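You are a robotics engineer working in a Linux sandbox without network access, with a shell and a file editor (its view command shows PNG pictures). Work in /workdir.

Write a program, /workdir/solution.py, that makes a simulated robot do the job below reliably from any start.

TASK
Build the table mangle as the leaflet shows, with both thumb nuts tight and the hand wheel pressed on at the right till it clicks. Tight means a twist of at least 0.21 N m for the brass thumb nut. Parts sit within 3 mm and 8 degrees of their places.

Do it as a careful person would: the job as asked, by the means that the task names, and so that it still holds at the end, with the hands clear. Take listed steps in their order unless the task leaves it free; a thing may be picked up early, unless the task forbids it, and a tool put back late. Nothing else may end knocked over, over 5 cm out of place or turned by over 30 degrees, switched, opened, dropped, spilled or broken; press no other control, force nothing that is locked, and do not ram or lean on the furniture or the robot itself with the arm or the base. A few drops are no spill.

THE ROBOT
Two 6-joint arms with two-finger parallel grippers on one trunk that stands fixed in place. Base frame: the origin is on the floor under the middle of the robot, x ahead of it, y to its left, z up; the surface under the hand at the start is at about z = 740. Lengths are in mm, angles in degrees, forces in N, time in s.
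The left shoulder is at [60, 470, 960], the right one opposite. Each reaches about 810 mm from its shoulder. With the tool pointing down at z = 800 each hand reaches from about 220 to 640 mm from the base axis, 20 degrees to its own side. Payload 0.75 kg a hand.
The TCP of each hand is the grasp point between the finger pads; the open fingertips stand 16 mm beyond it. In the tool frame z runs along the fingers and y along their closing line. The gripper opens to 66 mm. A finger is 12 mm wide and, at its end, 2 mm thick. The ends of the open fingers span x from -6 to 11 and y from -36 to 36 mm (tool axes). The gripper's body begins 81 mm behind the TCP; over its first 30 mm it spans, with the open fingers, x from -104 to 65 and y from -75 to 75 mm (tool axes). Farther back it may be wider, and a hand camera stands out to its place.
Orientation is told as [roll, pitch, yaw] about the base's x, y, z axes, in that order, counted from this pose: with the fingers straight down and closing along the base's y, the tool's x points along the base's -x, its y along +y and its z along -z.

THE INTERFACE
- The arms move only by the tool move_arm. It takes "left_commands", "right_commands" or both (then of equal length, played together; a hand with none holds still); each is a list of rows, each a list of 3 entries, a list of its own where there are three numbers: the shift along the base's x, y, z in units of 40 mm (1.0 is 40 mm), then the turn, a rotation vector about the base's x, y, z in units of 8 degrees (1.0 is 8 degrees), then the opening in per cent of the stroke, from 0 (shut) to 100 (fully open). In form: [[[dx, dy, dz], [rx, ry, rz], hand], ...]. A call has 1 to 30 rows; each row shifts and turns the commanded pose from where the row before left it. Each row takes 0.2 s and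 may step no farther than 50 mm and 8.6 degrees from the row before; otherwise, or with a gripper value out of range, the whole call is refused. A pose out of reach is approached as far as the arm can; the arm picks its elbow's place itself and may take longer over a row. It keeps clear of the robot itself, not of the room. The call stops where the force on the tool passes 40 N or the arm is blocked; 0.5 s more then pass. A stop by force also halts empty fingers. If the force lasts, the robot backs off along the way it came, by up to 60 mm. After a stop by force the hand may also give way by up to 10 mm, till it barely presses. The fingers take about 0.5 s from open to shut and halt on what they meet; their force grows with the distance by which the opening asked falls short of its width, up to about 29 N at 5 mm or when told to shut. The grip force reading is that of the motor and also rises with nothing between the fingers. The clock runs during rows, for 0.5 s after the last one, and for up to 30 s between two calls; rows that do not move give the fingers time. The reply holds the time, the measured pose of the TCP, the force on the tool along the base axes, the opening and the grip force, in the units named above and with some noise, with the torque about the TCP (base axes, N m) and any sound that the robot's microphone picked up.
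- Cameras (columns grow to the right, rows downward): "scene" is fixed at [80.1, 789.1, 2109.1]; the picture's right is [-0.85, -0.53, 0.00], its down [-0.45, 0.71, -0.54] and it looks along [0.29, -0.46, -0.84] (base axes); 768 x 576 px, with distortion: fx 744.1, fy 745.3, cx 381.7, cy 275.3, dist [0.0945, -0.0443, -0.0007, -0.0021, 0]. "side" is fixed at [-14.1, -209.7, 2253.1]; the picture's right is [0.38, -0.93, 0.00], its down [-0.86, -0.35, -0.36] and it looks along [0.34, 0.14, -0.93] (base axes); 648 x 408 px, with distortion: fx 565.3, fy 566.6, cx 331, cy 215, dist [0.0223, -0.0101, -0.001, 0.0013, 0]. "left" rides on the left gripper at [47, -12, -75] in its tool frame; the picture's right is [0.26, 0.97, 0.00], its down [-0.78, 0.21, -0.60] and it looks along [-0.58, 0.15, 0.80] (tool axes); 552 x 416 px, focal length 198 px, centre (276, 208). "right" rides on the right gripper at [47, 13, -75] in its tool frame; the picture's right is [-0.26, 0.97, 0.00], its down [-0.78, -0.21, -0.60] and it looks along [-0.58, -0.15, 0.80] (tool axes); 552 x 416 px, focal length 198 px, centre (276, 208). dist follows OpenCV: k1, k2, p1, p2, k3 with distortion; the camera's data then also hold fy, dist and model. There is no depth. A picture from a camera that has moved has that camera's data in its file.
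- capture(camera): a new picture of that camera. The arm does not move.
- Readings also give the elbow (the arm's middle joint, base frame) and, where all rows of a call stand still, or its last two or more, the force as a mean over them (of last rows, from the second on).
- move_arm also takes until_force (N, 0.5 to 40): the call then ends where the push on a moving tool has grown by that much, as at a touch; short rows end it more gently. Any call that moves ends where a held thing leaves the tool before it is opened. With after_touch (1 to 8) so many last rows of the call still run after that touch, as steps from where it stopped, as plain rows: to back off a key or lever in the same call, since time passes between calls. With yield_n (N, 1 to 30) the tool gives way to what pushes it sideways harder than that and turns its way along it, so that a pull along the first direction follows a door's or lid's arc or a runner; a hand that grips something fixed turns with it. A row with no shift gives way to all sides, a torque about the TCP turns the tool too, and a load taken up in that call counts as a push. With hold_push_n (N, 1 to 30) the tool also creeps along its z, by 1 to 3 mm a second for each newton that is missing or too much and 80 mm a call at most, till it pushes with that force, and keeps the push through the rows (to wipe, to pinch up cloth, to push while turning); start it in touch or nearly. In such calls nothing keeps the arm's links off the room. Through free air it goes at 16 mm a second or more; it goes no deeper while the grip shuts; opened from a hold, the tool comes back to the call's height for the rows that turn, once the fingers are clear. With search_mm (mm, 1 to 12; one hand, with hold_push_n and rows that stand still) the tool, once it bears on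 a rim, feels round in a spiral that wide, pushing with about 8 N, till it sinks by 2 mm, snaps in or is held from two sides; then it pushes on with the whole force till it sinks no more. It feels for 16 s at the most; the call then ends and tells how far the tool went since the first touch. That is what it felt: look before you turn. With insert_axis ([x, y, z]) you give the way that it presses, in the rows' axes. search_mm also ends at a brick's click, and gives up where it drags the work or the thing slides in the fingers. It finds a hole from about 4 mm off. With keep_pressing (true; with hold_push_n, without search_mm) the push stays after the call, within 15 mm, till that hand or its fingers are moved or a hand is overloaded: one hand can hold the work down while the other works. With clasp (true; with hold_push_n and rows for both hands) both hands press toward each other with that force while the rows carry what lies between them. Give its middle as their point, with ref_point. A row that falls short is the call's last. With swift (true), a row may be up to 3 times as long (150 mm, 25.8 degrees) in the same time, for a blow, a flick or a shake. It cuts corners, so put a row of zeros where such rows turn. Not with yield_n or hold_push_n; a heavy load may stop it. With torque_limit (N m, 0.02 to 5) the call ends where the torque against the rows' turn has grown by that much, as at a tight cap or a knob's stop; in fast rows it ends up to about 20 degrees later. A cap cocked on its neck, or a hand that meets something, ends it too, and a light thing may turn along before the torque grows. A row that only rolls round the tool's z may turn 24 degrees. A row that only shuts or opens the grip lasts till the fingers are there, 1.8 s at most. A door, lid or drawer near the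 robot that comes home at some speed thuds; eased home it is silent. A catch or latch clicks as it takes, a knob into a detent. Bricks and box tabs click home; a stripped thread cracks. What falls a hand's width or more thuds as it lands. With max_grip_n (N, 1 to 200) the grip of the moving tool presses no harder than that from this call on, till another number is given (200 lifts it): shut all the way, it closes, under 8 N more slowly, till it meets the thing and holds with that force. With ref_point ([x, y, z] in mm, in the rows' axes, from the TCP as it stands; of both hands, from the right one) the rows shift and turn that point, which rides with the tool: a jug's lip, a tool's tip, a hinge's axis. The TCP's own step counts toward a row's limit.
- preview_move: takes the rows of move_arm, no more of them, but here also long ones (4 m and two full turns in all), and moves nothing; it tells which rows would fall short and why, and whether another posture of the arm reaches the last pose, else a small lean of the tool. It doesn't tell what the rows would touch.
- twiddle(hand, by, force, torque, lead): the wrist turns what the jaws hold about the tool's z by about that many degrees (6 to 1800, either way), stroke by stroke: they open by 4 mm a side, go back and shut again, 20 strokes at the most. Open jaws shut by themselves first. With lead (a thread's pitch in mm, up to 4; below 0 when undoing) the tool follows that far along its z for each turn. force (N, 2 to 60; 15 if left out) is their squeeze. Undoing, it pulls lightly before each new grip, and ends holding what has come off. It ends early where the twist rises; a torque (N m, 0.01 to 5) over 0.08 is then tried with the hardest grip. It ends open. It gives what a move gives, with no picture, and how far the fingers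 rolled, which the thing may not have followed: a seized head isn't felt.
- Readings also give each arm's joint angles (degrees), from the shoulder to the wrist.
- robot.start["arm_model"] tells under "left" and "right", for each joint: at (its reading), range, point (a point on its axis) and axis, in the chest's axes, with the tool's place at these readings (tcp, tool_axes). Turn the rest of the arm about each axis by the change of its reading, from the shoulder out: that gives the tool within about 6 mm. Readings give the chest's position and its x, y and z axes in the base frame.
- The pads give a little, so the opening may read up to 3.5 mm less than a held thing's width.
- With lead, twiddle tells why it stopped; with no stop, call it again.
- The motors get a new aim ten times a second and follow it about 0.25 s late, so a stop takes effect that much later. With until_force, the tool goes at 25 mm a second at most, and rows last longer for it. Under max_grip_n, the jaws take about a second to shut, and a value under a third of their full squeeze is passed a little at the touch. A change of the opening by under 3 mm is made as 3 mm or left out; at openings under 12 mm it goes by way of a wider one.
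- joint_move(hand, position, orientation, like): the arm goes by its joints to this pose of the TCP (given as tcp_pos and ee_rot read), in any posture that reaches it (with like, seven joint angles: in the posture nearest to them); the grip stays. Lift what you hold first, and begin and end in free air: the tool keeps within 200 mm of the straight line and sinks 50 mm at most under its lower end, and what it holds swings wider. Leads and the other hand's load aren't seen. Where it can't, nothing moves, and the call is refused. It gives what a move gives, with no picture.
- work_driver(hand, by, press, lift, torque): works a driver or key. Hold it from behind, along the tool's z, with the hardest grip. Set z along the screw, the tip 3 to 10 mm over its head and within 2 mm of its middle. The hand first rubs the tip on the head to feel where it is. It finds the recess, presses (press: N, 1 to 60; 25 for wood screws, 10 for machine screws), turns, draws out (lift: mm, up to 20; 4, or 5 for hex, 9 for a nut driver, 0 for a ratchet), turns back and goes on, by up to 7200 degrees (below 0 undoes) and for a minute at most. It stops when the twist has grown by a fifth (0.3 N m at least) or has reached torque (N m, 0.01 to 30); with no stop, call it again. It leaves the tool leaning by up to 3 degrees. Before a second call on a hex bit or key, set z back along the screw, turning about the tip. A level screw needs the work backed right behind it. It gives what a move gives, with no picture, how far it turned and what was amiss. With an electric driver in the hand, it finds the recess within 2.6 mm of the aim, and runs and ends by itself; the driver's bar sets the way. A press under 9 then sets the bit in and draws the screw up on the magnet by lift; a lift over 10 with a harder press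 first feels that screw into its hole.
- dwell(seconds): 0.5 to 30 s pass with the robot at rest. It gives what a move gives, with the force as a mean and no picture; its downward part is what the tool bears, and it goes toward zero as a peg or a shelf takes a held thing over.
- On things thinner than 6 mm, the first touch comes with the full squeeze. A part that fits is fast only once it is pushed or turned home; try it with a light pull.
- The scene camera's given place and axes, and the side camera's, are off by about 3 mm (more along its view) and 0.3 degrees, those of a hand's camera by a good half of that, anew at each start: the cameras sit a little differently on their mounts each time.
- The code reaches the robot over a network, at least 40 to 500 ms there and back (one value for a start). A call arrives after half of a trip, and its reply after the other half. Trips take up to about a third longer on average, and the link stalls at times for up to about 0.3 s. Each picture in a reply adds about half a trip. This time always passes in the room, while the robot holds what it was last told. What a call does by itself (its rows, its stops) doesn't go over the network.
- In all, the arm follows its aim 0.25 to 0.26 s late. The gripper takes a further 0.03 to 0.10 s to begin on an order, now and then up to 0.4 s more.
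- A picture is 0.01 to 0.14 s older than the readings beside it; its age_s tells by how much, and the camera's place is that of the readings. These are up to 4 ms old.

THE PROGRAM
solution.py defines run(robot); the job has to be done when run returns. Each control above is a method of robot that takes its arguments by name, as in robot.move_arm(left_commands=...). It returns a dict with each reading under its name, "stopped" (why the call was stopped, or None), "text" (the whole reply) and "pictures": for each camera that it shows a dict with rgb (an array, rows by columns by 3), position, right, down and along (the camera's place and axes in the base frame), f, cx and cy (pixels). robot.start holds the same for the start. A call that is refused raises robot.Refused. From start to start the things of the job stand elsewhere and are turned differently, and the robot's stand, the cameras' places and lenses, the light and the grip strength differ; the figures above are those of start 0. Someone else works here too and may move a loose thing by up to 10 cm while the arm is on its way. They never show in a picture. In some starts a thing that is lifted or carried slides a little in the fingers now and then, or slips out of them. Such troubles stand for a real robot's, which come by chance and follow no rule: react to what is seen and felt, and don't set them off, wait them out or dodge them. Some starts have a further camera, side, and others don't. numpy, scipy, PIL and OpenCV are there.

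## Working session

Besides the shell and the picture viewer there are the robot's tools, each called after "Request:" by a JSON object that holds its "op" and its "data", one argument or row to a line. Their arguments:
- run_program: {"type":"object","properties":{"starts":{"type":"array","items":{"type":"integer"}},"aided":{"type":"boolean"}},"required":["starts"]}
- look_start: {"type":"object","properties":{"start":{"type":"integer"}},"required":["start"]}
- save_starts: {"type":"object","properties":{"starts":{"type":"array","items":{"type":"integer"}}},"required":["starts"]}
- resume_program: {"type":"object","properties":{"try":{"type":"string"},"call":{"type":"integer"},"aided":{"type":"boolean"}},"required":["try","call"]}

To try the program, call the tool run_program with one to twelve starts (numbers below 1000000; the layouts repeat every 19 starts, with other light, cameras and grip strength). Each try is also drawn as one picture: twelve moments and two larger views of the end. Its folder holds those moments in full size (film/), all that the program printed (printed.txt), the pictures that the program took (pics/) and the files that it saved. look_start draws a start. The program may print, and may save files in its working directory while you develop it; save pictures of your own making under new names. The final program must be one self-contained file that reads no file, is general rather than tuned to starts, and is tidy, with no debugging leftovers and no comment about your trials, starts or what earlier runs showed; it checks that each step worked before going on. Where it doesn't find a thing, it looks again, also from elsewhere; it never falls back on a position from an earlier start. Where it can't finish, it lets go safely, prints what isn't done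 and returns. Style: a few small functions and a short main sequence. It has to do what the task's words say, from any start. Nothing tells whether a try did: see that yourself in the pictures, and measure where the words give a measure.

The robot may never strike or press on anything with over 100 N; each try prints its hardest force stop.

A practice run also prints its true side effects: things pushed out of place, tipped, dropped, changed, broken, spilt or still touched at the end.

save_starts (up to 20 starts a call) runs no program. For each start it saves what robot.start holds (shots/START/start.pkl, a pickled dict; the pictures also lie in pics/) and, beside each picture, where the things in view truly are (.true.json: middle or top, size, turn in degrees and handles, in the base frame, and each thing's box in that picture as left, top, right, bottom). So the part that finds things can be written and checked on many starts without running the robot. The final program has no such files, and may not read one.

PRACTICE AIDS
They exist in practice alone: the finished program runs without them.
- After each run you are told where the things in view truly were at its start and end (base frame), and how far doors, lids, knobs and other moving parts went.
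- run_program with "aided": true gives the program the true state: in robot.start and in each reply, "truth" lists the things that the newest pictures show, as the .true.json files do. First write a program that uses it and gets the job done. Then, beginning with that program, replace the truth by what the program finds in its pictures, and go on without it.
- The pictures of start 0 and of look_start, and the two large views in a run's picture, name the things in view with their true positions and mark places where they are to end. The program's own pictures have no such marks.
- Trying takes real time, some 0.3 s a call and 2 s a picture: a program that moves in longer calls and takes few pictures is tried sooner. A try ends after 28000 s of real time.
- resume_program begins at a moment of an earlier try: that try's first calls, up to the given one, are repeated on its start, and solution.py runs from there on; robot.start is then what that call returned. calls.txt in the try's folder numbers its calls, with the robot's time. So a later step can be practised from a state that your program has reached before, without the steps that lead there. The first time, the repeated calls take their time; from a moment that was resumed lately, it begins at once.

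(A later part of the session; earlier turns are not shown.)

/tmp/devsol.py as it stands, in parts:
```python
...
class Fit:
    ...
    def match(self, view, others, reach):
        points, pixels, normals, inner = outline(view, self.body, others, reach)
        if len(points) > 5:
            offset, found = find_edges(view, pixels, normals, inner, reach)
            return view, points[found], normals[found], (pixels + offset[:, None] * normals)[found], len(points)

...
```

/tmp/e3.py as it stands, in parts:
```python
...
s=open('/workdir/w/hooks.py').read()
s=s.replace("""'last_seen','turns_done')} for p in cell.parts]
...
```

View /workdir/runs/051_start62/side.jpg

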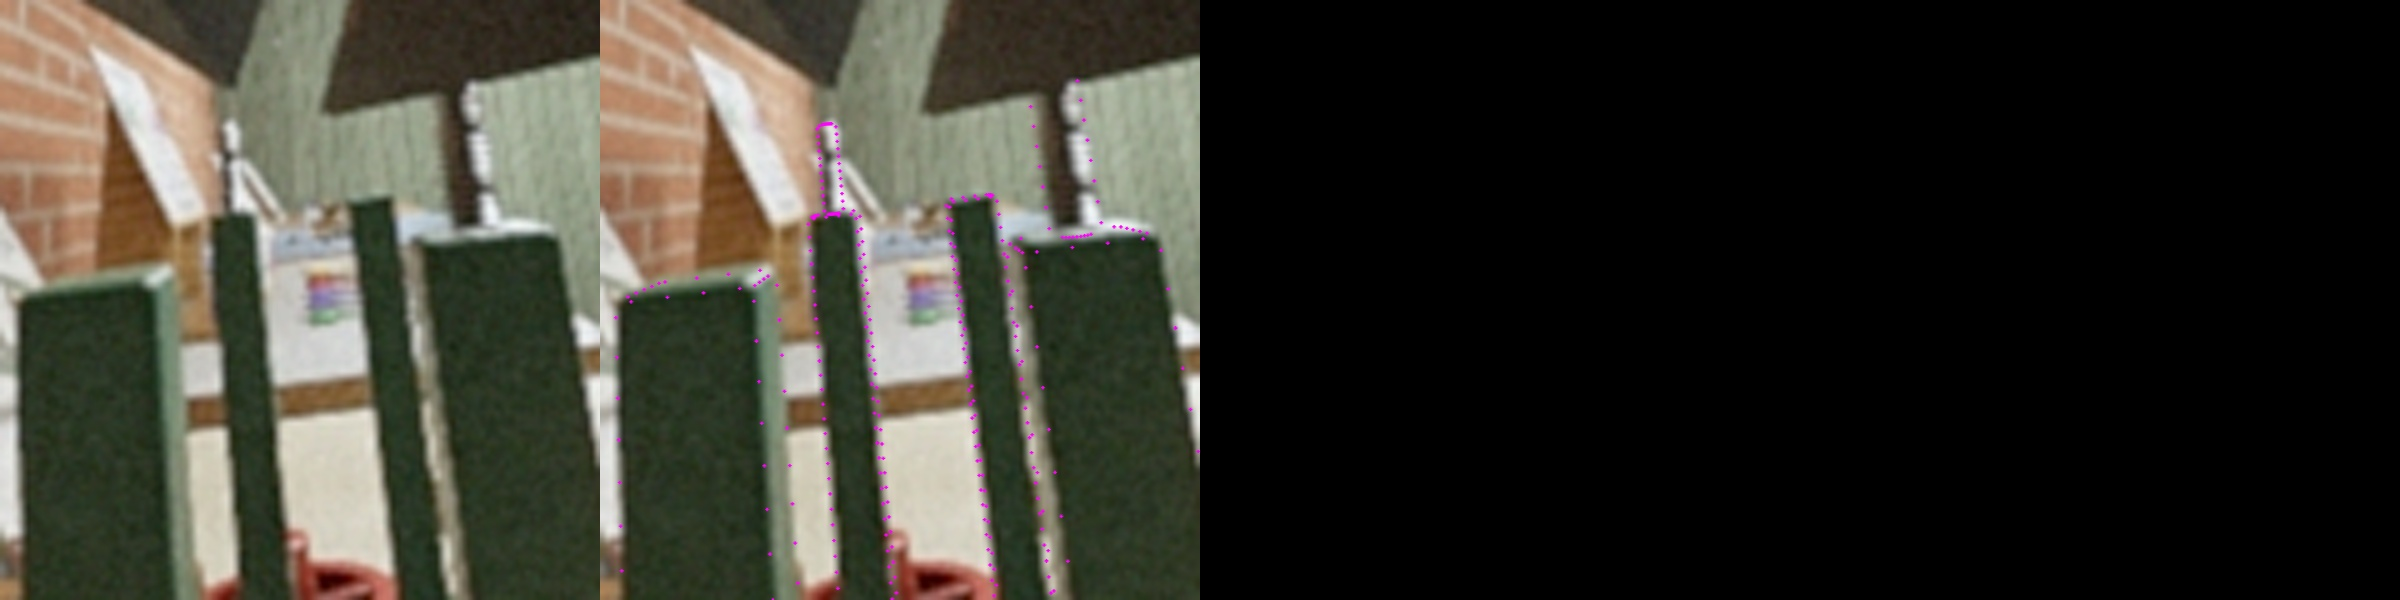

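```bash
cd /workdir; cat > /tmp/t7.py <<'E'
import glob,re,numpy as np
np.set_printoptions(precision=1,suppress=True)
for d in sorted(glob.glob('/workdir/runs/04[6-9]*')+glob.glob('/workdir/runs/050*')):
    step=None; seq=[]; out=[]
    def flush():
        global seq
        if len(seq)>1:
            z=np.array([s[0] for s in seq]); F=np.array([s[2][2] for s in seq]); hit=[i for i in range(len(z)) if F[i]>4.5 and 157<z[i]<170]
            if hit: i=hit[0]; out.append(f'CATCH z{z[i]:.1f} {seq[max(i-1,0)][1][:2]}{seq[i][1][:2]}')
            elif z.min()<157: i=int(np.argmax(z<160.5)); out.append(f'pass {seq[max(i-1,0)][1][:2]}{seq[i][1][:2]}')
        seq=[]
    for l in open(d+'/printed.txt'):
        m=re.match(r'\[(\d+) \d+s\] (.*)',l)
        if not m: continue
        t=m[2]
        if t.startswith('====='): step=int(t.split()[1])
        if step not in(1,2,5,6): continue
        if t.startswith('put:'): z0=float(t.split()[-1][1:])-0.5; w=t.split(); z0>20 and out.append(f'\n  {d[-11:]} s{step} {w[0][-1]}{w[1]}{w[3]}{w[4]}')
        if t.startswith('approach'): on=True
        if t.startswith('slide') and on:
            v=[np.array(x.split(),float) for x in re.findall(r'\[([^\]]*)\]',t)]; seq.append((z0+v[0][2],v[0],v[1]))
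        if t.startswith(('poke','misfit','nudge')): flush(); on=False
    print(' '.join(out),end='')
E
python /tmp/t7.py | sed -E 's/\[ +/[/g; s/ +/ /g; s/ \]/]/g' | cut -c1-190
```

```text
 046_start38 s1 lc1.9t48az-1^ CATCH z161.7 [1.4 -0.9][1.8 -1.1] pass [-0.5 0.7][-0.5 0.7] 
 046_start38 s2 lc2.1t49az-0v pass [0.3 0.8][0.6 0.6] 
 046_start38 s5 rc4.0t54az0v pass [0.6 0.1][0.6 0.1] pass [0. -0.][-0. -0.5] pass [-0.2 -0.1][0.4 -1.] 
 046_start38 s6 lc1.6t24az-1^ pass [1.8 1.1][0.2 1.5]
 047_start39 s1 lc1.5t54az-1^ pass [-0.2 -0.6][-0. 0.3] 
 047_start39 s2 lc2.1t57az-0v pass [-0.2 -0.5][0.1 -0.5] 
 047_start39 s5 lc3.7t54az0v pass [-0.6 -1.][-0.8 -0.4] 
 047_start39 s6 lc1.7t24az0^ pass [0.6 -1.][0.2 -0.8]
 047_start40 s1 lc4.0t48az-4v CATCH z161.0 [0. 0.][0.1 0.1] CATCH z159.7 [0.3 1.5][0.5 1.3] CATCH z162.6 [-0.2 -0.9][-0.3 -1.] CATCH z164.2 [2.8 0.4][3. 0.3] CATCH z159.6 [0.6 1.3][1.1 1.5] 
 047_start40 s1 lc2.4t53az-0^ pass [0.8 1.3][0.4 0.9] 
 047_start40 s2 lc1.4t47az-1^ pass [0.2 -0.1][-0.2 0.] 
 047_start40 s5 lc3.4t54az-0^ pass [0.2 -0.3][-0.7 -0.9] 
 047_start40 s6 lc1.5t24az-1^ pass [0.6 -0.][-0. -1.4]
 047_start41 s1 lc2.2t53az1^ pass [-0.3 0.6][0.1 -0.1] 
 047_start41 s2 lc1.4t53az1^ pass [0.3 0.3][0. 0.2] 
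 047_start41 s5 lc4.0t48az-0v pass [0.6 1.][-0.4 1.1] 
 047_start41 s6 lc1.4t24az-0^ pass [-1. -0.6][-0.8 0.]
 047_start42 s1 lc2.7t48az-2v CATCH z161.7 [0.4 -0.6][0.6 -0.6] CATCH z161.4 [1. 0.3][0.4 -0.6] CATCH z162.2 [-0.4 -1.3][-0.4 -1.2] pass [1.4 0.8][1.6 1.] 
 047_start42 s1 lc3.1t74az-2v 
 047_start42 s1 lc3.0t74az-2v
 047_start44 s1 lc4.5t48az-3v CATCH z161.5 [-0.2 -1.9][-0.1 -1.8] CATCH z159.2 [-0.7 -1.1][-0.7 -0.8] CATCH z161.8 [-1.5 -1.4][-1.4 -1.5] pass [0.6 0.6][0.3 -0.3] CATCH z161.0 [1.1 -0.1][2.1
 047_start44 s1 lc4.4t56az-2v CATCH z158.4 [-0.3 -1.2][-0.3 -1.1] pass [-0.8 -0.9][-0.8 -1.] CATCH z157.3 [-0.7 -0.5][0.1 -0.9] pass [0.1 0.2][-0.2 -0.2] pass [0.7 0.8][0.4 0.8] pass [-0.3 -
 047_start44 s1 lc4.4t55az-2v pass [-0.6 -1.1][-0.7 -1.3] pass [-0.1 0.3][-0.6 -0.] CATCH z158.9 [3.2 2.][4.7 3.1] pass [1.1 1.3][1.2 1.] pass [1.7 -0.5][3.4 1.1] pass [2.2 1.3][3.5 2.8] pas
 047_start44 s1 lc4.3t54az-2v pass [0.3 -0.4][-0.2 -0.6] pass [-1.2 -0.3][-1.2 -0.3] pass [-0.4 -0.9][-0.6 -0.8] pass [0.5 -0.1][-0.2 -0.1] pass [0.5 1.1][-0.1 1.1] pass [0.5 -2.3][-0.6 -2.6
 047_start44 s1 lc4.5t54az-2v pass [-0. -0.][0.2 -0.4] pass [-0.3 0.5][-0.4 -0.1] pass [-0.7 -0.6][-0.8 -0.7] pass [0.5 0.8][-0.3 0.2] pass [1. 0.6][0.5 0.9] pass [0.2 -1.3][-0.6 -1.9] pass 
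 047_start44 s1 lc4.5t54az-2v pass [0.1 0.1][-0.4 -0.1] pass [-0.6 -0.4][-0.4 -0.9] pass [-0.2 -1.1][-0.1 -0.2] 
 047_start44 s1 lc2.8t53az0^ pass [1.1 -0.3][-0.5 -0.1] 
 047_start44 s2 lc1.4t54az-1^ pass [-0.1 1.4][-0. 0.6] 
 047_start44 s5 lc3.4t60az0^ pass [0.6 -0.8][-0.4 1.] 
 047_start44 s6 lc1.5t24az-1^ pass [-0.3 -0.1][0.3 0.6]
 047_start46 s1 lc2.7t55az-1v pass [0.3 0.5][0.5 0.] 
 047_start46 s2 lc1.3t48az-0^ pass [-0.1 1.6][-0.4 -0.1] 
 047_start46 s5 lc3.3t48az-0^ pass [0.9 0.4][1.1 0.8] 
 047_start46 s6 lc1.4t24az-0^ pass [0.7 0.3][0.2 -0.5]
 047_start47 s1 lc2.1t53az-1^ pass [-0.2 -0.3][-0. -0.5] 
 047_start47 s2 lc2.1t50az-0v pass [0.2 0.1][0.2 0.3] 
 047_start47 s5 lc4.1t49az-0v pass [0.8 1.2][1.6 0.4] 
 047_start47 s6 lc1.5t24az1^ pass [0.3 0.1][-0.4 -0.1]
 047_start48 s1 lc3.1t54az-1v CATCH z160.7 [-0.1 -0.7][-0.4 -0.5] pass [-0.9 0.5][-1. 0.2] 
 047_start48 s2 lc2.1t57az-1v pass [0.7 0.8][1.2 1.3] 
 047_start48 s5 lc4.9t54az-1v pass [0.1 0.5][0.1 0.3] 
 047_start48 s6 lc2.0t22az0^ pass [-0. 0.8][-0.3 0.8]
 047_start50 s1 lc3.4t59az-1v pass [0.7 -1.][1.4 -0.3] 
 047_start50 s2 lc1.3t48az-3^ CATCH z161.5 [1.4 -0.2][1.5 -0.3] pass [0.6 0.2][0. 0.4] 
 047_start50 s5 lc4.6t53az-2v pass [-2.5 -3.7][-0.6 -0.] 
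 047_start50 s6 lc1.5t23az-3^ pass [0. -0.][-1.1 -0.5]
 047_start52 s1 lc2.9t55az-1v pass [1.2 0.9][1.1 1.2] 
 047_start52 s2 lc2.0t49az-1v pass [0.1 0.][0.6 0.3] 
 047_start52 s5 lc4.7t54az0v CATCH z157.7 [-2. -4.][-1.1 -3.9] pass [-0.2 -0.7][-1. -1.2] CATCH z160.5 [-1.3 -1.5][-1.4 -2.6] pass [1. 0.9][1.8 3.] pass [0.4 -0.8][-0.3 0.7] pass [0.2 -0.6][
 047_start52 s6 lc1.4t23az-1^ pass [0.7 0.4][-0.6 -1.7]
 048_start62 s1 lc6.3t60az-4^ CATCH z162.5 [0.2 -1.2][0.2 -1.2] 
 048_start62 s1 lc6.8t66az-3^ CATCH z161.2 [-0.3 -0.2][-0.2 -0.4] 
 048_start62 s1 lc7.3t60az-3^ CATCH z161.6 [0.1 -0.4][0.5 -0.4] CATCH z161.3 [-0.2 -0.4][0.5 -0.4] CATCH z161.1 [0.5 -0.7][0.7 -0.5] 
 048_start62 s1 lc7.6t60az-3^ CATCH z162.4 [0.8 -1.1][1.1 -1.3] CATCH z161.5 [-0.6 -1.6][-0.2 -1.5] CATCH z161.8 [1.1 -1.1][1.2 -1.3] 
 048_start62 s1 lc8.4t66az-1^ CATCH z162.3 [-0.2 -0.8][-0. -0.7] 
 048_start62 s1 lc7.2t60az-3^ CATCH z161.6 [-0.3 -0.2][0.1 -0.6] 
 048_start62 s1 lc9.0t60az-1^ CATCH z161.1 [0.2 -0.1][0.6 -0.8] CATCH z161.2 [0.1 -0.2][0.4 -0.2]
 049_start62 s1 lc8.5t60az-2^ 
 049_start62 s1 lc8.5t66az-1^ 
 049_start62 s1 lc8.1t66az-2^ 
 049_start62 s1 lc7.0t66az-3^ 
 049_start62 s1 lc7.1t66az-3^ 
 049_start62 s1 lc8.2t60az-2^ 
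 049_start62 s1 lc9.7t60az-1^ 
 049_start62 s1 lc9.6t60az-1^
 050_start62 s1 lc10.1t66az-0^ CATCH z161.8 [0.3 0.6][0. -1.6] 
 050_start62 s1 lc10.1t66az-0^ CATCH z161.4 [0.3 -1.8][0.5 -1.6] pass [-0.2 0.8][-0.3 -0.5] 
 050_start62 s2 lc2.1t54az0v pass [-0. -0.3][0.1 0.] 
 050_start62 s5 lc4.2t66az0^ pass [-0.7 -1.3][-1.2 -2.1] 
 050_start62 s6 lc2.0t24az-0^ pass [-0.3 1.][0.3 -0.6]
```

```bash
cd /workdir; wc -l src/*.py; cat src/k_hand.py
```

```text
    76 src/a_geo.py
    70 src/b_kin.py
   121 src/c_shape.py
    63 src/d_models.py
   293 src/e_vision.py
   175 src/f_arm.py
   125 src/g_parts.py
   246 src/h_cell.py
   193 src/i_plan.py
   104 src/j_find.py
   353 src/k_hand.py
    80 src/l_fasten.py
    63 src/l_rest.py
    54 src/m_job.py
  2016 total
# ---------------------------------------------------------------- taking and placing

# How far a part may be off, in the tool's axes: as the pads shut on it, while it stays put, and when it slides.
PINCHED, HELD = np.array([0.25, 0.7, 0.25, 1, 0.3, 1]), np.array([0.15, 0.2, 0.15, 0.4, 0.3, 0.4])
SLIPPED = np.array([3, 0.4, 3, 1, 7, 1])
OFFERED = np.array([2.5, 2.5, 2.5, 1.2, 1.2, 1.2])
PADS = shift(PAD, 0, 6)


def sight_loose(cell, arm, part, first):
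    """Corrects the pose of a part that is about to be taken; returns how it has moved."""
    view, giver, before = cell.look(arm), cell.holder(part), part.pose
    screens, pivot = cell.screens(arm, part), shift(*part.middle())
    if not first:
        fit = Fit(part, [view], screens, (OFFERED if giver else LYING) / 2, pivot)
    elif giver:
        fit = best_fit(part, [view], screens, OFFERED, pivot)
    else:
        fit = fit_lying(part, part.pose, [view], screens, ROUGHLY_LYING)
    cell.note('loose', part, view, fit)
    if fit.score < 0.45 * part.clearness or norm(fit.body.middle() - part.middle()) > 8:
        if not giver:
            part.lose()
        raise Trouble(f'the {part.name} was not where it had been')
    part.pose = fit.pose
    return part.pose @ inv(before)


def retrace(part, view, screens):
    part.tracing = Body(trace(view, part, screens), part.in_tool)


def sight_pinched(cell, arm):
    """Measures how the shut fingers have lined the part up, and keeps its looks for later pictures."""
    part, view = arm.load, cell.look(arm)
    screens = cell.screens(arm, part)
    fit = Fit(part, [view], screens, PINCHED, view.tool() @ PADS)
    cell.note('held', part, view, fit)
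    part.pose, part.in_tool = fit.pose, inv(view.tool()) @ fit.pose
    retrace(part, view, screens)


def find_swung(part, view, screens):
    """Looks whether a held part has swung round between the pads."""
    pivot = view.tool() @ PADS
    bodies = [Body(part.shape, pivot @ turn(Y, a) @ inv(pivot) @ part.pose) for a in range(-60, 61, 15)]
    fit = max((best_fit(body, [view], screens, 1.3 * SLIPPED, pivot) for body in bodies), key=lambda fit: fit.score * fit.met)
    if fit.score > 0.5 * part.clearness and fit.met > len(part.tracing.shape.points) / 2:
        part.pose, part.in_tool = fit.pose, inv(view.tool()) @ fit.pose
        retrace(part, view, screens)


def sight_held(cell, arm, at_frame=False):
    """Measures how the part has moved in the hand and, at the frame, where the hand truly is."""
    part, view = arm.load, cell.look(arm)
    screens, traced = cell.screens(arm, part), Body(part.tracing.shape, view.tool() @ part.tracing.pose)
    if view.shows(carry(traced.pose, traced.shape.points), screens).sum() > 0.6 * len(traced.shape.points):
        fit = cautious_fit(traced, [view], screens, HELD, SLIPPED, view.tool() @ PADS, (3, 2, 1.5, 1.5))
        cell.note('held', part, view, fit)
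        if fit.score > 0.25 * part.clearness:
            moved = PADS @ pose_of(fit.step) @ inv(PADS)
            part.in_tool, part.tracing.pose = moved @ part.in_tool, moved @ part.tracing.pose
        else:
            find_swung(part, view, screens)
    if at_frame:
        before = view.pose
        cell.note('frame', cell.frame, view, cell.register(view))
        arm.drift = view.pose @ inv(before) @ arm.drift


def sight_from_aside(cell, arm):
    """Has the other hand's camera measure where the load is, against the frame."""
    part, other = arm.load, cell.other(arm)
    cell.things()
    with contextlib.suppress(NoWay):
        view = cell.go_look(other, carry(part.pose, part.shape.skin(15)), (160, 240))
        cell.note('frame', cell.frame, view, cell.register(view))
        fit = best_fit(part, [view], cell.screens(other, part), OFFERED, shift(*part.middle()))
        cell.note('aside', part, view, fit)
        if fit.score > 0.5 * part.clearness:
            part.in_tool = inv(arm.tool()) @ fit.pose
    cell.park(other)


def grasp(cell, part, move):
    """Goes to the part, looks at it again and shuts the fingers on it."""
    arm, goal, part.pose = move.arm, move.way[-1] @ move.grip, move.way[-1]
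    arm.set_fingers(move.width + WIDE)
    cell.travel(arm, arm.joints(goal @ shift(z=-BACK_OFF), move.bend))
    seen = sight_loose(cell, arm, part, True) @ goal
    if norm(step_between(goal, seen)) > 9:
        raise Trouble(f'the {part.name} lies otherwise than was thought')
    cell.note('settle', arm.settle(seen @ shift(z=-BACK_OFF), ROUGH))
    arm.glide(seen @ shift(z=-4))
    cell.note('glide', step_between(arm.tool(), seen @ shift(z=-4)))
    seen = sight_loose(cell, arm, part, False) @ seen
    cell.note('settle', arm.settle(seen))
    arm.set_fingers(0, max_grip_n=part.squeeze)
    cell.note('width', arm.width, move.width, arm.reply[arm.hand + '_grip_force'], step_between(arm.tool(), seen))
    if not -4 < arm.width - move.width < 3:
        arm.set_fingers(move.width + WIDE)
        arm.glide(arm.tool() @ shift(z=-BACK_OFF))
        raise Trouble(f'the fingers missed the {part.name}')
    if giver := cell.holder(part):
        in_giver, giver.load = inv(giver.tool()) @ part.pose, None
        giver.read(arm.reply)
        part.pose = giver.tool() @ in_giver
    arm.load, part.in_tool, part.held_width = part, inv(arm.tool()) @ part.pose, move.width
    part.in_tool[1, 3] -= (part.in_tool @ move.grip)[1, 3]
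    sight_pinched(cell, arm)


def let_go(cell, arm, spare):
    """Opens the fingers and draws the hand back along them."""
    cell.things()
    part, arm.load = arm.load, None
    arm.drive([arm.q])
    arm.set_fingers(part.held_width + spare)
    arm.glide(arm.tool() @ shift(z=-BACK_OFF))


def take(cell, part, move):
    cell.park(cell.other(move.arm))
    grasp(cell, part, move)
    move.arm.glide(shift(z=30) @ move.arm.tool())
    sight_held(cell, move.arm)


def hand_over(cell, part, move):
    giver, taker = move.arm, move.taker.arm
    cell.park(taker)
    cell.travel(giver, giver.joints(move.way[-1] @ move.grip, move.bend))
    giver.settle(move.way[-1] @ move.grip, ROUGH)
    sight_held(cell, giver)
    width = part.held_width
    grasp(cell, part, move.taker._replace(way=[giver.load_pose()]))
    giver.set_fingers(width + WIDE)
    giver.glide(giver.tool() @ shift(z=-BACK_OFF))
    cell.park(giver)
    sight_held(cell, taker)


def lay(cell, part, move):
    arm = move.arm
    cell.travel(arm, arm.joints(move.way[0] @ move.grip, move.bend))
    sight_held(cell, arm)
    goal = move.way[-1] @ inv(part.in_tool)
    arm.glide(shift(z=6) @ goal)
    arm.glide(shift(z=-4) @ goal, 4)
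    cell.note('lay', step_between(goal, arm.tool()))
    let_go(cell, arm, WIDE)
    part.pose = move.way[-1]


def fetch(cell, part, ways):
    """Gets the part into a hand that can put it in; returns that move."""
    for _ in range(10):
        for lost in [lost for lost in cell.parts if lost.pose is None]:
            find_again(cell, lost)
        if part.shape in ROLLERS:
            bring_near(cell, part)
        move = route(cell, part, ways)[0]
        cell.note('move', move)
        if move.kind == 'put':
            return move
        {'take': take, 'pass': hand_over, 'lay': lay}[move.kind](cell, part, move)
    raise Trouble(f'no good grip on the {part.name}')


def misfit(part, pose, goal, axis):
    """How far a corner of the part at the pose is off the goal at most, across the axis and along it."""
    off = carry(pose, part.shape.corners) - carry(goal, part.shape.corners)
    return norm(np.cross(off, axis), axis=1).max(), abs(off @ axis).max()


def approach(cell, arm, near, gate, axis):
    """Brings the load to the gate in small steps, so that the joints stay wound the same way.

    Returns the shift by which the arm has to be led to get there."""
    part, lead = arm.load, np.eye(4)
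    for gain, tolerance in zip((0.7, 0.4, 0.3, 0.2), np.array([0.6, 0.8, 1, 1.3]) * part.play):
        arm.glide(lead @ near @ inv(part.in_tool))
        for share in (0.4, 0.7, 1):
            arm.drive([arm.joints(lead @ stepped(near, share * step_between(near, gate)) @ inv(part.in_tool))])
        pose = arm.load_pose()
        cell.note('approach', step_between(gate, pose), lead[:3, 3])
        if misfit(part, pose, gate, axis)[0] < tolerance or arm.strain(arm.q) > MOST_STRAIN:
            break
        lead = shift(*np.clip(gain * (gate - pose)[:3, 3], -3, 3)) @ lead
    return lead


def nudge(cell, arm, axis, hardest):
    """Stops steering and only pushes along the axis, ever harder; returns whether the hand got on."""
    start = arm.tool()
    for push in np.arange(4, hardest, 2.5):
        arm.drive([arm.joints(shift(*axis) @ arm.tool())], push=push * axis)
        cell.note('nudge', push, step_between(start, arm.tool()), arm.force)
        if (arm.tool() - start)[:3, 3] @ axis > 2:
            return True
    arm.drive([arm.q])
    return False


def slide(cell, arm, start, end):
    """Steps the load along a line till it is at the end or stuck; returns how far it still has to go."""
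    free, back = arm.force, step_between(end, start)
    length, axis = norm(back[:3]), -unit(back[:3])
    aim = left = (end - arm.load_pose())[:3, 3] @ axis
    while left > 0.7:
        if left - aim < (3 if (free - arm.force) @ axis > 4 else 14):
            aim = min(aim, left + 2) - (min(8, left - 10) if 12 < left < length - 9 else 2.5)
            arm.drive([arm.joints(stepped(end, back * aim / length) @ inv(arm.load.in_tool))])
        elif nudge(cell, arm, axis, 15 if 3 < left < length - 20 else 7):
            off = (end - arm.load_pose())[:3, 3]
            aim = off @ axis
            end = shift(*aim * axis - off) @ end
        else:
            break
        left = (end - arm.load_pose())[:3, 3] @ axis
        cell.note('slide', round(left, 1), round(aim, 1), step_between(end, arm.load_pose()), arm.force - free)
    return left


def slide_in(cell, arm, gate, end):
    """Returns whether the load got to the end."""
    if slide(cell, arm, gate, end) > 3.5:
        return False
    sight_held(cell, arm, at_frame=True)
    cell.note('misfit', np.array(misfit(arm.load, arm.load_pose(), end, unit((end - gate)[:3, 3]))))
    return max(misfit(arm.load, arm.load_pose(), end, unit((end - gate)[:3, 3]))) < 6


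def pushing(arm, force):
    """A level force with that component; what the waist cannot give of it comes from stretching the arm."""
    out = (arm.tool()[:3, 3] - shoulder(arm.hand)) * [1, 1, 0]
    excess = abs(np.cross(out, force)[2]) / 1000 / MOST_WAIST_TORQUE
    return force if excess < 1 else (force + out * (excess - 1) * (force @ force) / (out @ force)) / excess


def press_on(cell, arm, gate, end):
    """Steps the load on, pushing ever harder where it is held up; returns whether it snapped in."""
    part, axis = arm.load, unit(end[:3, 3] - gate[:3, 3])
    arm.heard, depth, aim, push = '', 0, 0, 0
    for _ in range(90):
        aim = (depth if push else max(aim, depth)) + 1.3
        try:
            arm.drive([arm.joints(shift(*aim * axis) @ gate @ inv(part.in_tool))], push=pushing(arm, push * axis))
        except Stopped:
            push = min(push, 15)
        off = (arm.load_pose() - gate)[:3, 3]
        cell.note('press', push, round(aim, 1), off, arm.force, arm.heard)
        if arm.heard or depth < 12 and (push > 7 or norm(np.cross(off, axis)) > 3.5):
            break
        if off @ axis < aim - (0.9 if push else 2.5):
            push = push + 1.5 if push < 37 else 15
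        depth = max(depth, off @ axis)
    arm.drive([arm.q])
    return 'snap' in arm.heard


def withdraw(cell, arm, to, axis):
    """Draws the load back along the axis, as far as the pose; returns whether it came free."""
    pose = arm.load_pose()
    depth = (pose - to)[:3, 3] @ axis
    return depth < 1 or slide(cell, arm, shift(*20 * axis) @ pose, shift(*-depth * axis) @ pose) < 10


def check_grip(cell, part, move):
    sight_held(cell, move.arm, at_frame=True)
    if norm(step_between(move.grip, inv(part.in_tool)) / [7, 7, 7, 12, 12, 12]) > 1:
        raise Trouble(f'the {part.name} has shifted in the fingers')


def insert(cell, part, move):
    """Brings the part along its way; where it catches at the gate, it looks again and tries a little to the sides."""
    arm, (hover, gate, end) = move.arm, move.way
    axis = unit(end[:3, 3] - gate[:3, 3])
    near = stepped(gate, 11 * step_between(gate, hover) / norm(hover[:3, 3] - gate[:3, 3]))
    cell.travel(arm, arm.joints(hover @ move.grip, move.bend))
    check_grip(cell, part, move)
    arm.settle(hover @ inv(part.in_tool), ROUGH, point=part.in_tool)
    arm.glide(near @ inv(part.in_tool))
    across = unit(np.cross(axis, arm.tool()[:3, :3] @ SIGHT_LINE + [0.01, 0.02, 0]))
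    for k, (depth, side) in enumerate(((0, 0), (0, 0), (0, 0), (1.5, 0), (-1.5, 0), (0, 1.5), (0, -1.5), (3, 0), (-3, 0))):
        check_grip(cell, part, move)
        if k == 1 and part.shape.radius > 100:
            sight_from_aside(cell, arm)
        aside = shift(*depth * np.cross(axis, across) + side * across)
        aside = approach(cell, arm, aside @ near, aside @ gate, axis) @ aside
        with contextlib.suppress(Stopped):
            if (press_on if part.shape is WHEEL else slide_in)(cell, arm, aside @ gate, aside @ end):
                return
        cell.note('poke')
        if not withdraw(cell, arm, near, axis):
            return
    raise Trouble(f'the {part.name} does not go in')


def fit_seated(cell, view, part, seat):
    """Whether the view shows the part at the seat."""
    part.pose = min((seat @ T for T in part.turns), key=lambda T: norm(step_between(part.pose, T)[3:]))
    cell.note('frame', cell.frame, view, cell.register(view))
    screens = cell.screens(cell.arms[view.hand], part)
    fit = Fit(part, [view], screens, np.array([1.5, 1.5, 2.5, 3, 3, 3]), shift(*part.middle()), (5, 3, 2, 2))
    cell.note('seat', part, view, fit)
    return fit.score > 0.4 * part.clearness and norm(fit.step[:3]) < 3.5 and norm(fit.step[3:]) < 8


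def is_seated(cell, arm, part, seat):
    """Looks whether the part sits at the seat; if it does not seem so, again from elsewhere."""
    if fit_seated(cell, cell.look(arm), part, seat):
        return True
    points = carry(part.pose, part.shape.skin(5 + part.shape.radius / 10))
    views = (cell.go_look(arm, points, (130, 200), flattest=15, steepest=55) for _ in range(2))
    return any(fit_seated(cell, view, part, seat) for view in views)


def put_down(cell):
    """Lays what a hand holds on the table. That part has to be looked for anew, like one that has slipped out."""
    for arm in cell.arms.values():
        if part := arm.load:
            arm.set_fingers(0)
            if arm.width > max(part.held_width - 5, 1.2):
                ways = [(3 * any_side, [shift(z=30) @ place, place])
                        for any_side in (False, True) for place in free_places(cell, part, any_side)[:16]]
                lay(cell, part, fetch(cell, part, ways))
            else:
                print(f'the {part.name} slipped out of the fingers')
                part.pose, arm.load = arm.load_pose(), None
            part.lose()


def mount(cell, part, ways, seat):
    """Puts the part in its seat; after any trouble on the way, it begins anew."""
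    patience = 8
    while patience > 0:
        try:
            put_down(cell)
            move = fetch(cell, part, ways)
            insert(cell, part, move)
            let_go(cell, move.arm, NARROW)
            part.seated = is_seated(cell, move.arm, part, seat)
            if part.seated:
                return
            part.lose()
            raise Trouble(f'the {part.name} does not sit right')
        except Trouble as trouble:
            print(trouble)
            patience -= 3 if isinstance(trouble, Stopped) else 1
            if isinstance(trouble, NoWay) and part.pose is not None and not cell.holder(part):
                part.lose()
    raise Trouble(f'the {part.name} is not in its place')
```

```bash
cd /workdir; cat src/g_parts.py; cat src/m_job.py; cat w/go.sh; cat w/build.py
```

```text
# ---------------------------------------------------------------- how parts are held and where they go

PAD = 3  # the middle of the pads, along the tool's x


class Part(Body):
    """A loose part.

    Its turns are the rotations that leave it the same, its look-alikes those that nearly do. Its play is how far
    it may be off as it enters its seat, its clearness how well its edges show, its squeeze the grip it bears."""

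    def __init__(self, name, shape, turns, *grips, weight=0, play=1.2, clearness=1, squeeze=200, look_alikes=(0,)):
        super().__init__(shape)
        self.name, self.turns, self.look_alikes = name, np.array(turns), turn(Z, look_alikes)
        self.weight, self.play, self.clearness, self.squeeze = weight, play, clearness, squeeze
        self.lifting_reach = 730 - 27 * weight
        self.rests = [shift(z=28), shift(z=20)] if shape in ROLLERS else resting_poses(shape)
        self.in_tool, self.tracing, self.held_width = None, None, 0
        self.seated, self.last_seen, self.turns_done = False, None, 0
        poses, widths, costs = map(np.array, zip(*itertools.chain(*grips)))
        free = hand_gap('left', poses, np.minimum(widths + 10, STROKE), [Body(shape, np.eye(4))], 5) > 2
        self.grips, self.widths, self.costs = poses[free], widths[free], costs[free]

    def lose(self):
        self.last_seen, self.pose = self.middle(), None

    def all_grips(self):
        """Pose, width and cost of each grip, and the room that the hand needs with it."""
        return self.grips, self.widths, self.costs, np.full(len(self.grips), 1.5)


def resting_poses(shape):
    """The different poses in which the shape can lie on a table, the upright one first."""
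    centre = np.average([hull.points.mean(0) for hull in shape.hulls], 0, [hull.volume for hull in shape.hulls])
    planes = ConvexHull(np.vstack([hull.points for hull in shape.hulls])).equations
    downs, heights, rests = planes[:, :3], -planes @ np.r_[centre, 1], {}
    stable = ((downs @ downs.T) * heights[:, None] < heights + 0.01).all(1) & (heights < 30)
    for i in sorted(np.flatnonzero(stable), key=lambda i: downs[i, 2]):
        if all(abs(heights[i] - height) > 0.02 for height in rests):
            tipped = Rotation.align_vectors([0, 0, -1], downs[i])[0].as_rotvec(degrees=True)
            rests[heights[i]] = pose_of(np.r_[0, 0, heights[i], tipped]) @ shift(*-centre)
    return list(rests.values())


def pinches(axis, width, spots, depths=((5, 0), (10, 0.5)), spins=(0,)):
    """Tool pose, width and cost of each way to pinch along the axis, at each spot (x, y, z, cost)."""
    facing = (turn(Z, -90), np.eye(4), turn(X, 90))[axis]
    return [(turn(Z, spin) @ shift(x, y, z) @ facing @ turn(Y, lean) @ turn(Z, roll) @ shift(-PAD, 0, -depth),
             width, cost + extra)
            for (x, y, z, cost), (depth, extra), spin in itertools.product(spots, depths, spins)
            for lean in np.arange(0, 360, 6) for roll in (0, 180)]


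def along_y(x, z, places, cost=0):
    """Spots along a long part; they cost more away from its middle."""
    return [(x, y, z, cost + (y / 35) ** 2) for y in places]


def hand_gap(hand, tools, widths, bodies, far):
    """Least distance of the hand from the bodies, at each tool pose and opening."""
    return np.min([gaps(shape, poses, bodies, spacing, far) for shape, poses, spacing in hand_pieces(hand, tools, widths)], axis=0)


def make_parts():
    half, upright, lying = turn(Z, [0, 180]), turn(Z, np.arange(0, 360, 10)), turn(Y, np.arange(0, 360, 8))
    middle, pan, board = (-30, -15, 0, 15, 30), (-55, -35, -15, 0, 15, 35, 55), (-45, -25, 0, 25, 45)
    crosswise = pinches(X, 35.7, along_y(0, 12.5, (-10.5, 10.5), 3), ((5, 0),))
    pairs = [part for _ in range(2) for part in (
        Part('bearing', BEARING, half, pinches(Y, 25, [(0, 0, 10, 0), (-9, 0, 13, 0.4), (-12, 0, 19, 0.9)]), crosswise, play=2.5),
        Part('pressure block', BLOCK, half, pinches(Y, 25, [(0, 0, 12.5, 0), (-9, 0, 12.5, 0.5)]), crosswise, play=2.5),
        Part('buffer', BUFFER, upright, pinches(Y, 21.6, [(0, 0, 14, 0), (0, 0, 19, 0.6)], spins=(0, 5)), play=1.5, squeeze=10),
        Part('thumb nut', NUT, upright, pinches(Y, 27, [(0, 0, 12, 0)]), pinches(Y, 27, [(0, 0, 7.5, 4)], ((13, 0),))))]
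    return [Part('cream roller', CREAM_ROLLER, [*lying, *(half[1] @ lying)], pinches(X, 40, along_y(0, 0, middle)), weight=4, play=3),
            Part('grey roller', GREY_ROLLER, lying, pinches(X, 40, along_y(0, 0, middle)), weight=3.5, play=3, look_alikes=(0, 180)),
            Part('top bar', BAR, half, pinches(X, 16, along_y(0, 18, middle)), pinches(Z, 7.7, along_y(-18, 3.8, middle, 0.5)),
                 weight=1.5),
            Part('hand wheel', WHEEL, half[:1], pinches(Y, 23.4, [(0, 0, 13, 0), (0, 0, 14.5, 0.5)], ((14, 0),), range(0, 360, 90)),
                 weight=0.7, look_alikes=range(0, 360, 10)),
            Part('drip pan', PAN, half, pinches(X, 1.2, along_y(-28.1, 16, pan)), pinches(X, 57.4, along_y(0, 15, pan, 0.5)),
                 play=3, clearness=0.75),
            Part('feed board', BOARD, half, pinches(X, 41.6, along_y(0, 8, board), ((11, 0),)),
                 pinches(Z, 11.5, along_y(-8, 5.8, board)), weight=0.7, play=1.5),
            *pairs]


def way_down(seat, gate, above, short=0):
    """Poses of a part that is lowered to its seat: clear of it, about to enter, and where it is let go."""
    return [shift(z=height) @ seat for height in (above, gate, short)]


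def pan_ways():
    """From the front; with its far side raised, the hand needs less reach."""
    tipped = [(a / 12, shift(-29, 0, 12) @ turn(Y, -a) @ shift(29)) for a in (0, 8, 16, 24)]
    return [(cost, [shift(-105, 0, 45) @ T, shift(z=12) @ T, T]) for cost, T in tipped]


def slide_ways(side, floor, shorts):
    """Down between the posts; where the arm cannot follow all the way, the part slides the rest."""
    return [(short / 12, way_down(shift(0, 95 * side, floor), 168.8 - floor, 186 - floor, short)) for short in shorts]


def buffer_ways(block):
    return [(short / 4, way_down(block @ shift(z=19.5), 27.3, 45, short)) for short in (0, 4, 8, 12)]


def roller_ways(height, gate):
    return [(abs(roll) / 30, [shift(z=218) @ turn(Y, roll), shift(z=gate) @ turn(Y, roll * (gate > 150)), shift(z=height)])
            for roll in (0, -20, 20)]


def bar_ways():
    return [(abs(a) / 6, way_down(shift(z=166.3 + 0.5 * abs(a)) @ turn(Y, a), 27, 42)) for a in (0, -5, 5, -10, 10)]


def nut_ways(side):
    return [(0, way_down(shift(-19.5 * side, 95 * side, 181.3), 12.5, 32))]


def board_ways():
    tipped = [(a / 6 + short / 8, shift(-52, 0, 67.6 + 0.2 * a) @ turn(Y, a), short) for a in (0, 4, 8) for short in (0, 4, 8)]
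    return [(cost, [shift(-20, 0, 38) @ T, shift(z=19) @ T, shift(z=short) @ T]) for cost, T, short in tipped]


def wheel_ways(seat):
    return [(0, [seat @ shift(z=out) @ turn(Z, spin) for out in (42, 21, 0)]) for spin in range(0, 360, 10)]
# ---------------------------------------------------------------- the job

Step = collections.namedtuple('Step', 'name side ways seat')


def steps():
    """The leaflet's steps, with ways and seats in the frame's axes."""
    sides, wheel = (-1, 1), shift(0, -123.5, 69.4) @ turn(X, 90)
    return [Step('drip pan', 0, pan_ways(), shift(z=12)),
            *[Step('bearing', s, slide_ways(s, 49.5, (0, 20, 40, 55, 65)), shift(0, 95 * s, 49.5)) for s in sides],
            Step('grey roller', 0, roller_ways(69.5, 86), shift(z=69.5)),
            Step('cream roller', 0, roller_ways(109.7, 182), shift(z=109.7)),
            *[Step('pressure block', s, slide_ways(s, 122, (0, 10, 20)), shift(0, 95 * s, 122)) for s in sides],
            *[Step('buffer', s, buffer_ways(shift(0, 95 * s, 122)), shift(0, 95 * s, 141.5)) for s in sides],
            Step('top bar', 0, bar_ways(), shift(z=166.3)),
            *[Step('thumb nut', s, nut_ways(s), shift(-19.5 * s, 95 * s, 181.3)) for s in sides],
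            Step('feed board', 0, board_ways(), shift(-52, 0, 68)),
            Step('hand wheel', 0, wheel_ways(wheel), wheel)]


def pick_part(cell, step):
    """The loose part for the step; of two, the one that lies more to the step's side."""
    loose = [part for part in cell.parts if part.name == step.name and not part.seated]
    return max(loose, key=lambda part: -np.inf if part.pose is None else step.side * part.pose[1, 3])


def carry_out(cell, step):
    part, seat = pick_part(cell, step), cell.frame.pose @ step.seat
    mount(cell, part, [(cost, cell.frame.pose @ np.array(way)) for cost, way in step.ways], seat)
    if part.shape is NUT:
        screw_down(cell, part, seat @ shift(z=-THREAD_LENGTH))


def clear_hands(cell):
    """Lays down what a hand still holds and takes both arms away from the table."""
    try:
        put_down(cell)
        for arm in cell.arms.values():
            cell.park(arm)
    except Trouble as trouble:
        print(trouble)


def run(robot):
    cell, to_do = Cell(robot), steps()
    try:
        cell.find_frame()
        find_parts(cell)
        while to_do:
            carry_out(cell, to_do[0])
            to_do.pop(0)
    except Trouble as trouble:
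        print(f'{trouble}; not done:', ', '.join(step.name for step in to_do))
    clear_hands(cell)
#!/bin/bash
# usage: go.sh 'python config lines'
cd /workdir; (cat w/job.py; echo "$1") > w/cur.py; python w/build.py w/cur.py
import glob,sys
mode=sys.argv[1] if len(sys.argv)>1 else 'dev'
text='\n\n'.join(open(f).read().rstrip('\n')+'\n' for f in sorted(glob.glob('/workdir/src/[a-z]_*.py')))
if mode!='final':
    text+='\n\n'+open('/workdir/w/hooks.py').read()
    if mode!='dev': text+='\n\n'+open(mode).read()
open('/workdir/solution.py','w').write(text); compile(text,'solution.py','exec'); print(len(text.splitlines()),'lines')
```

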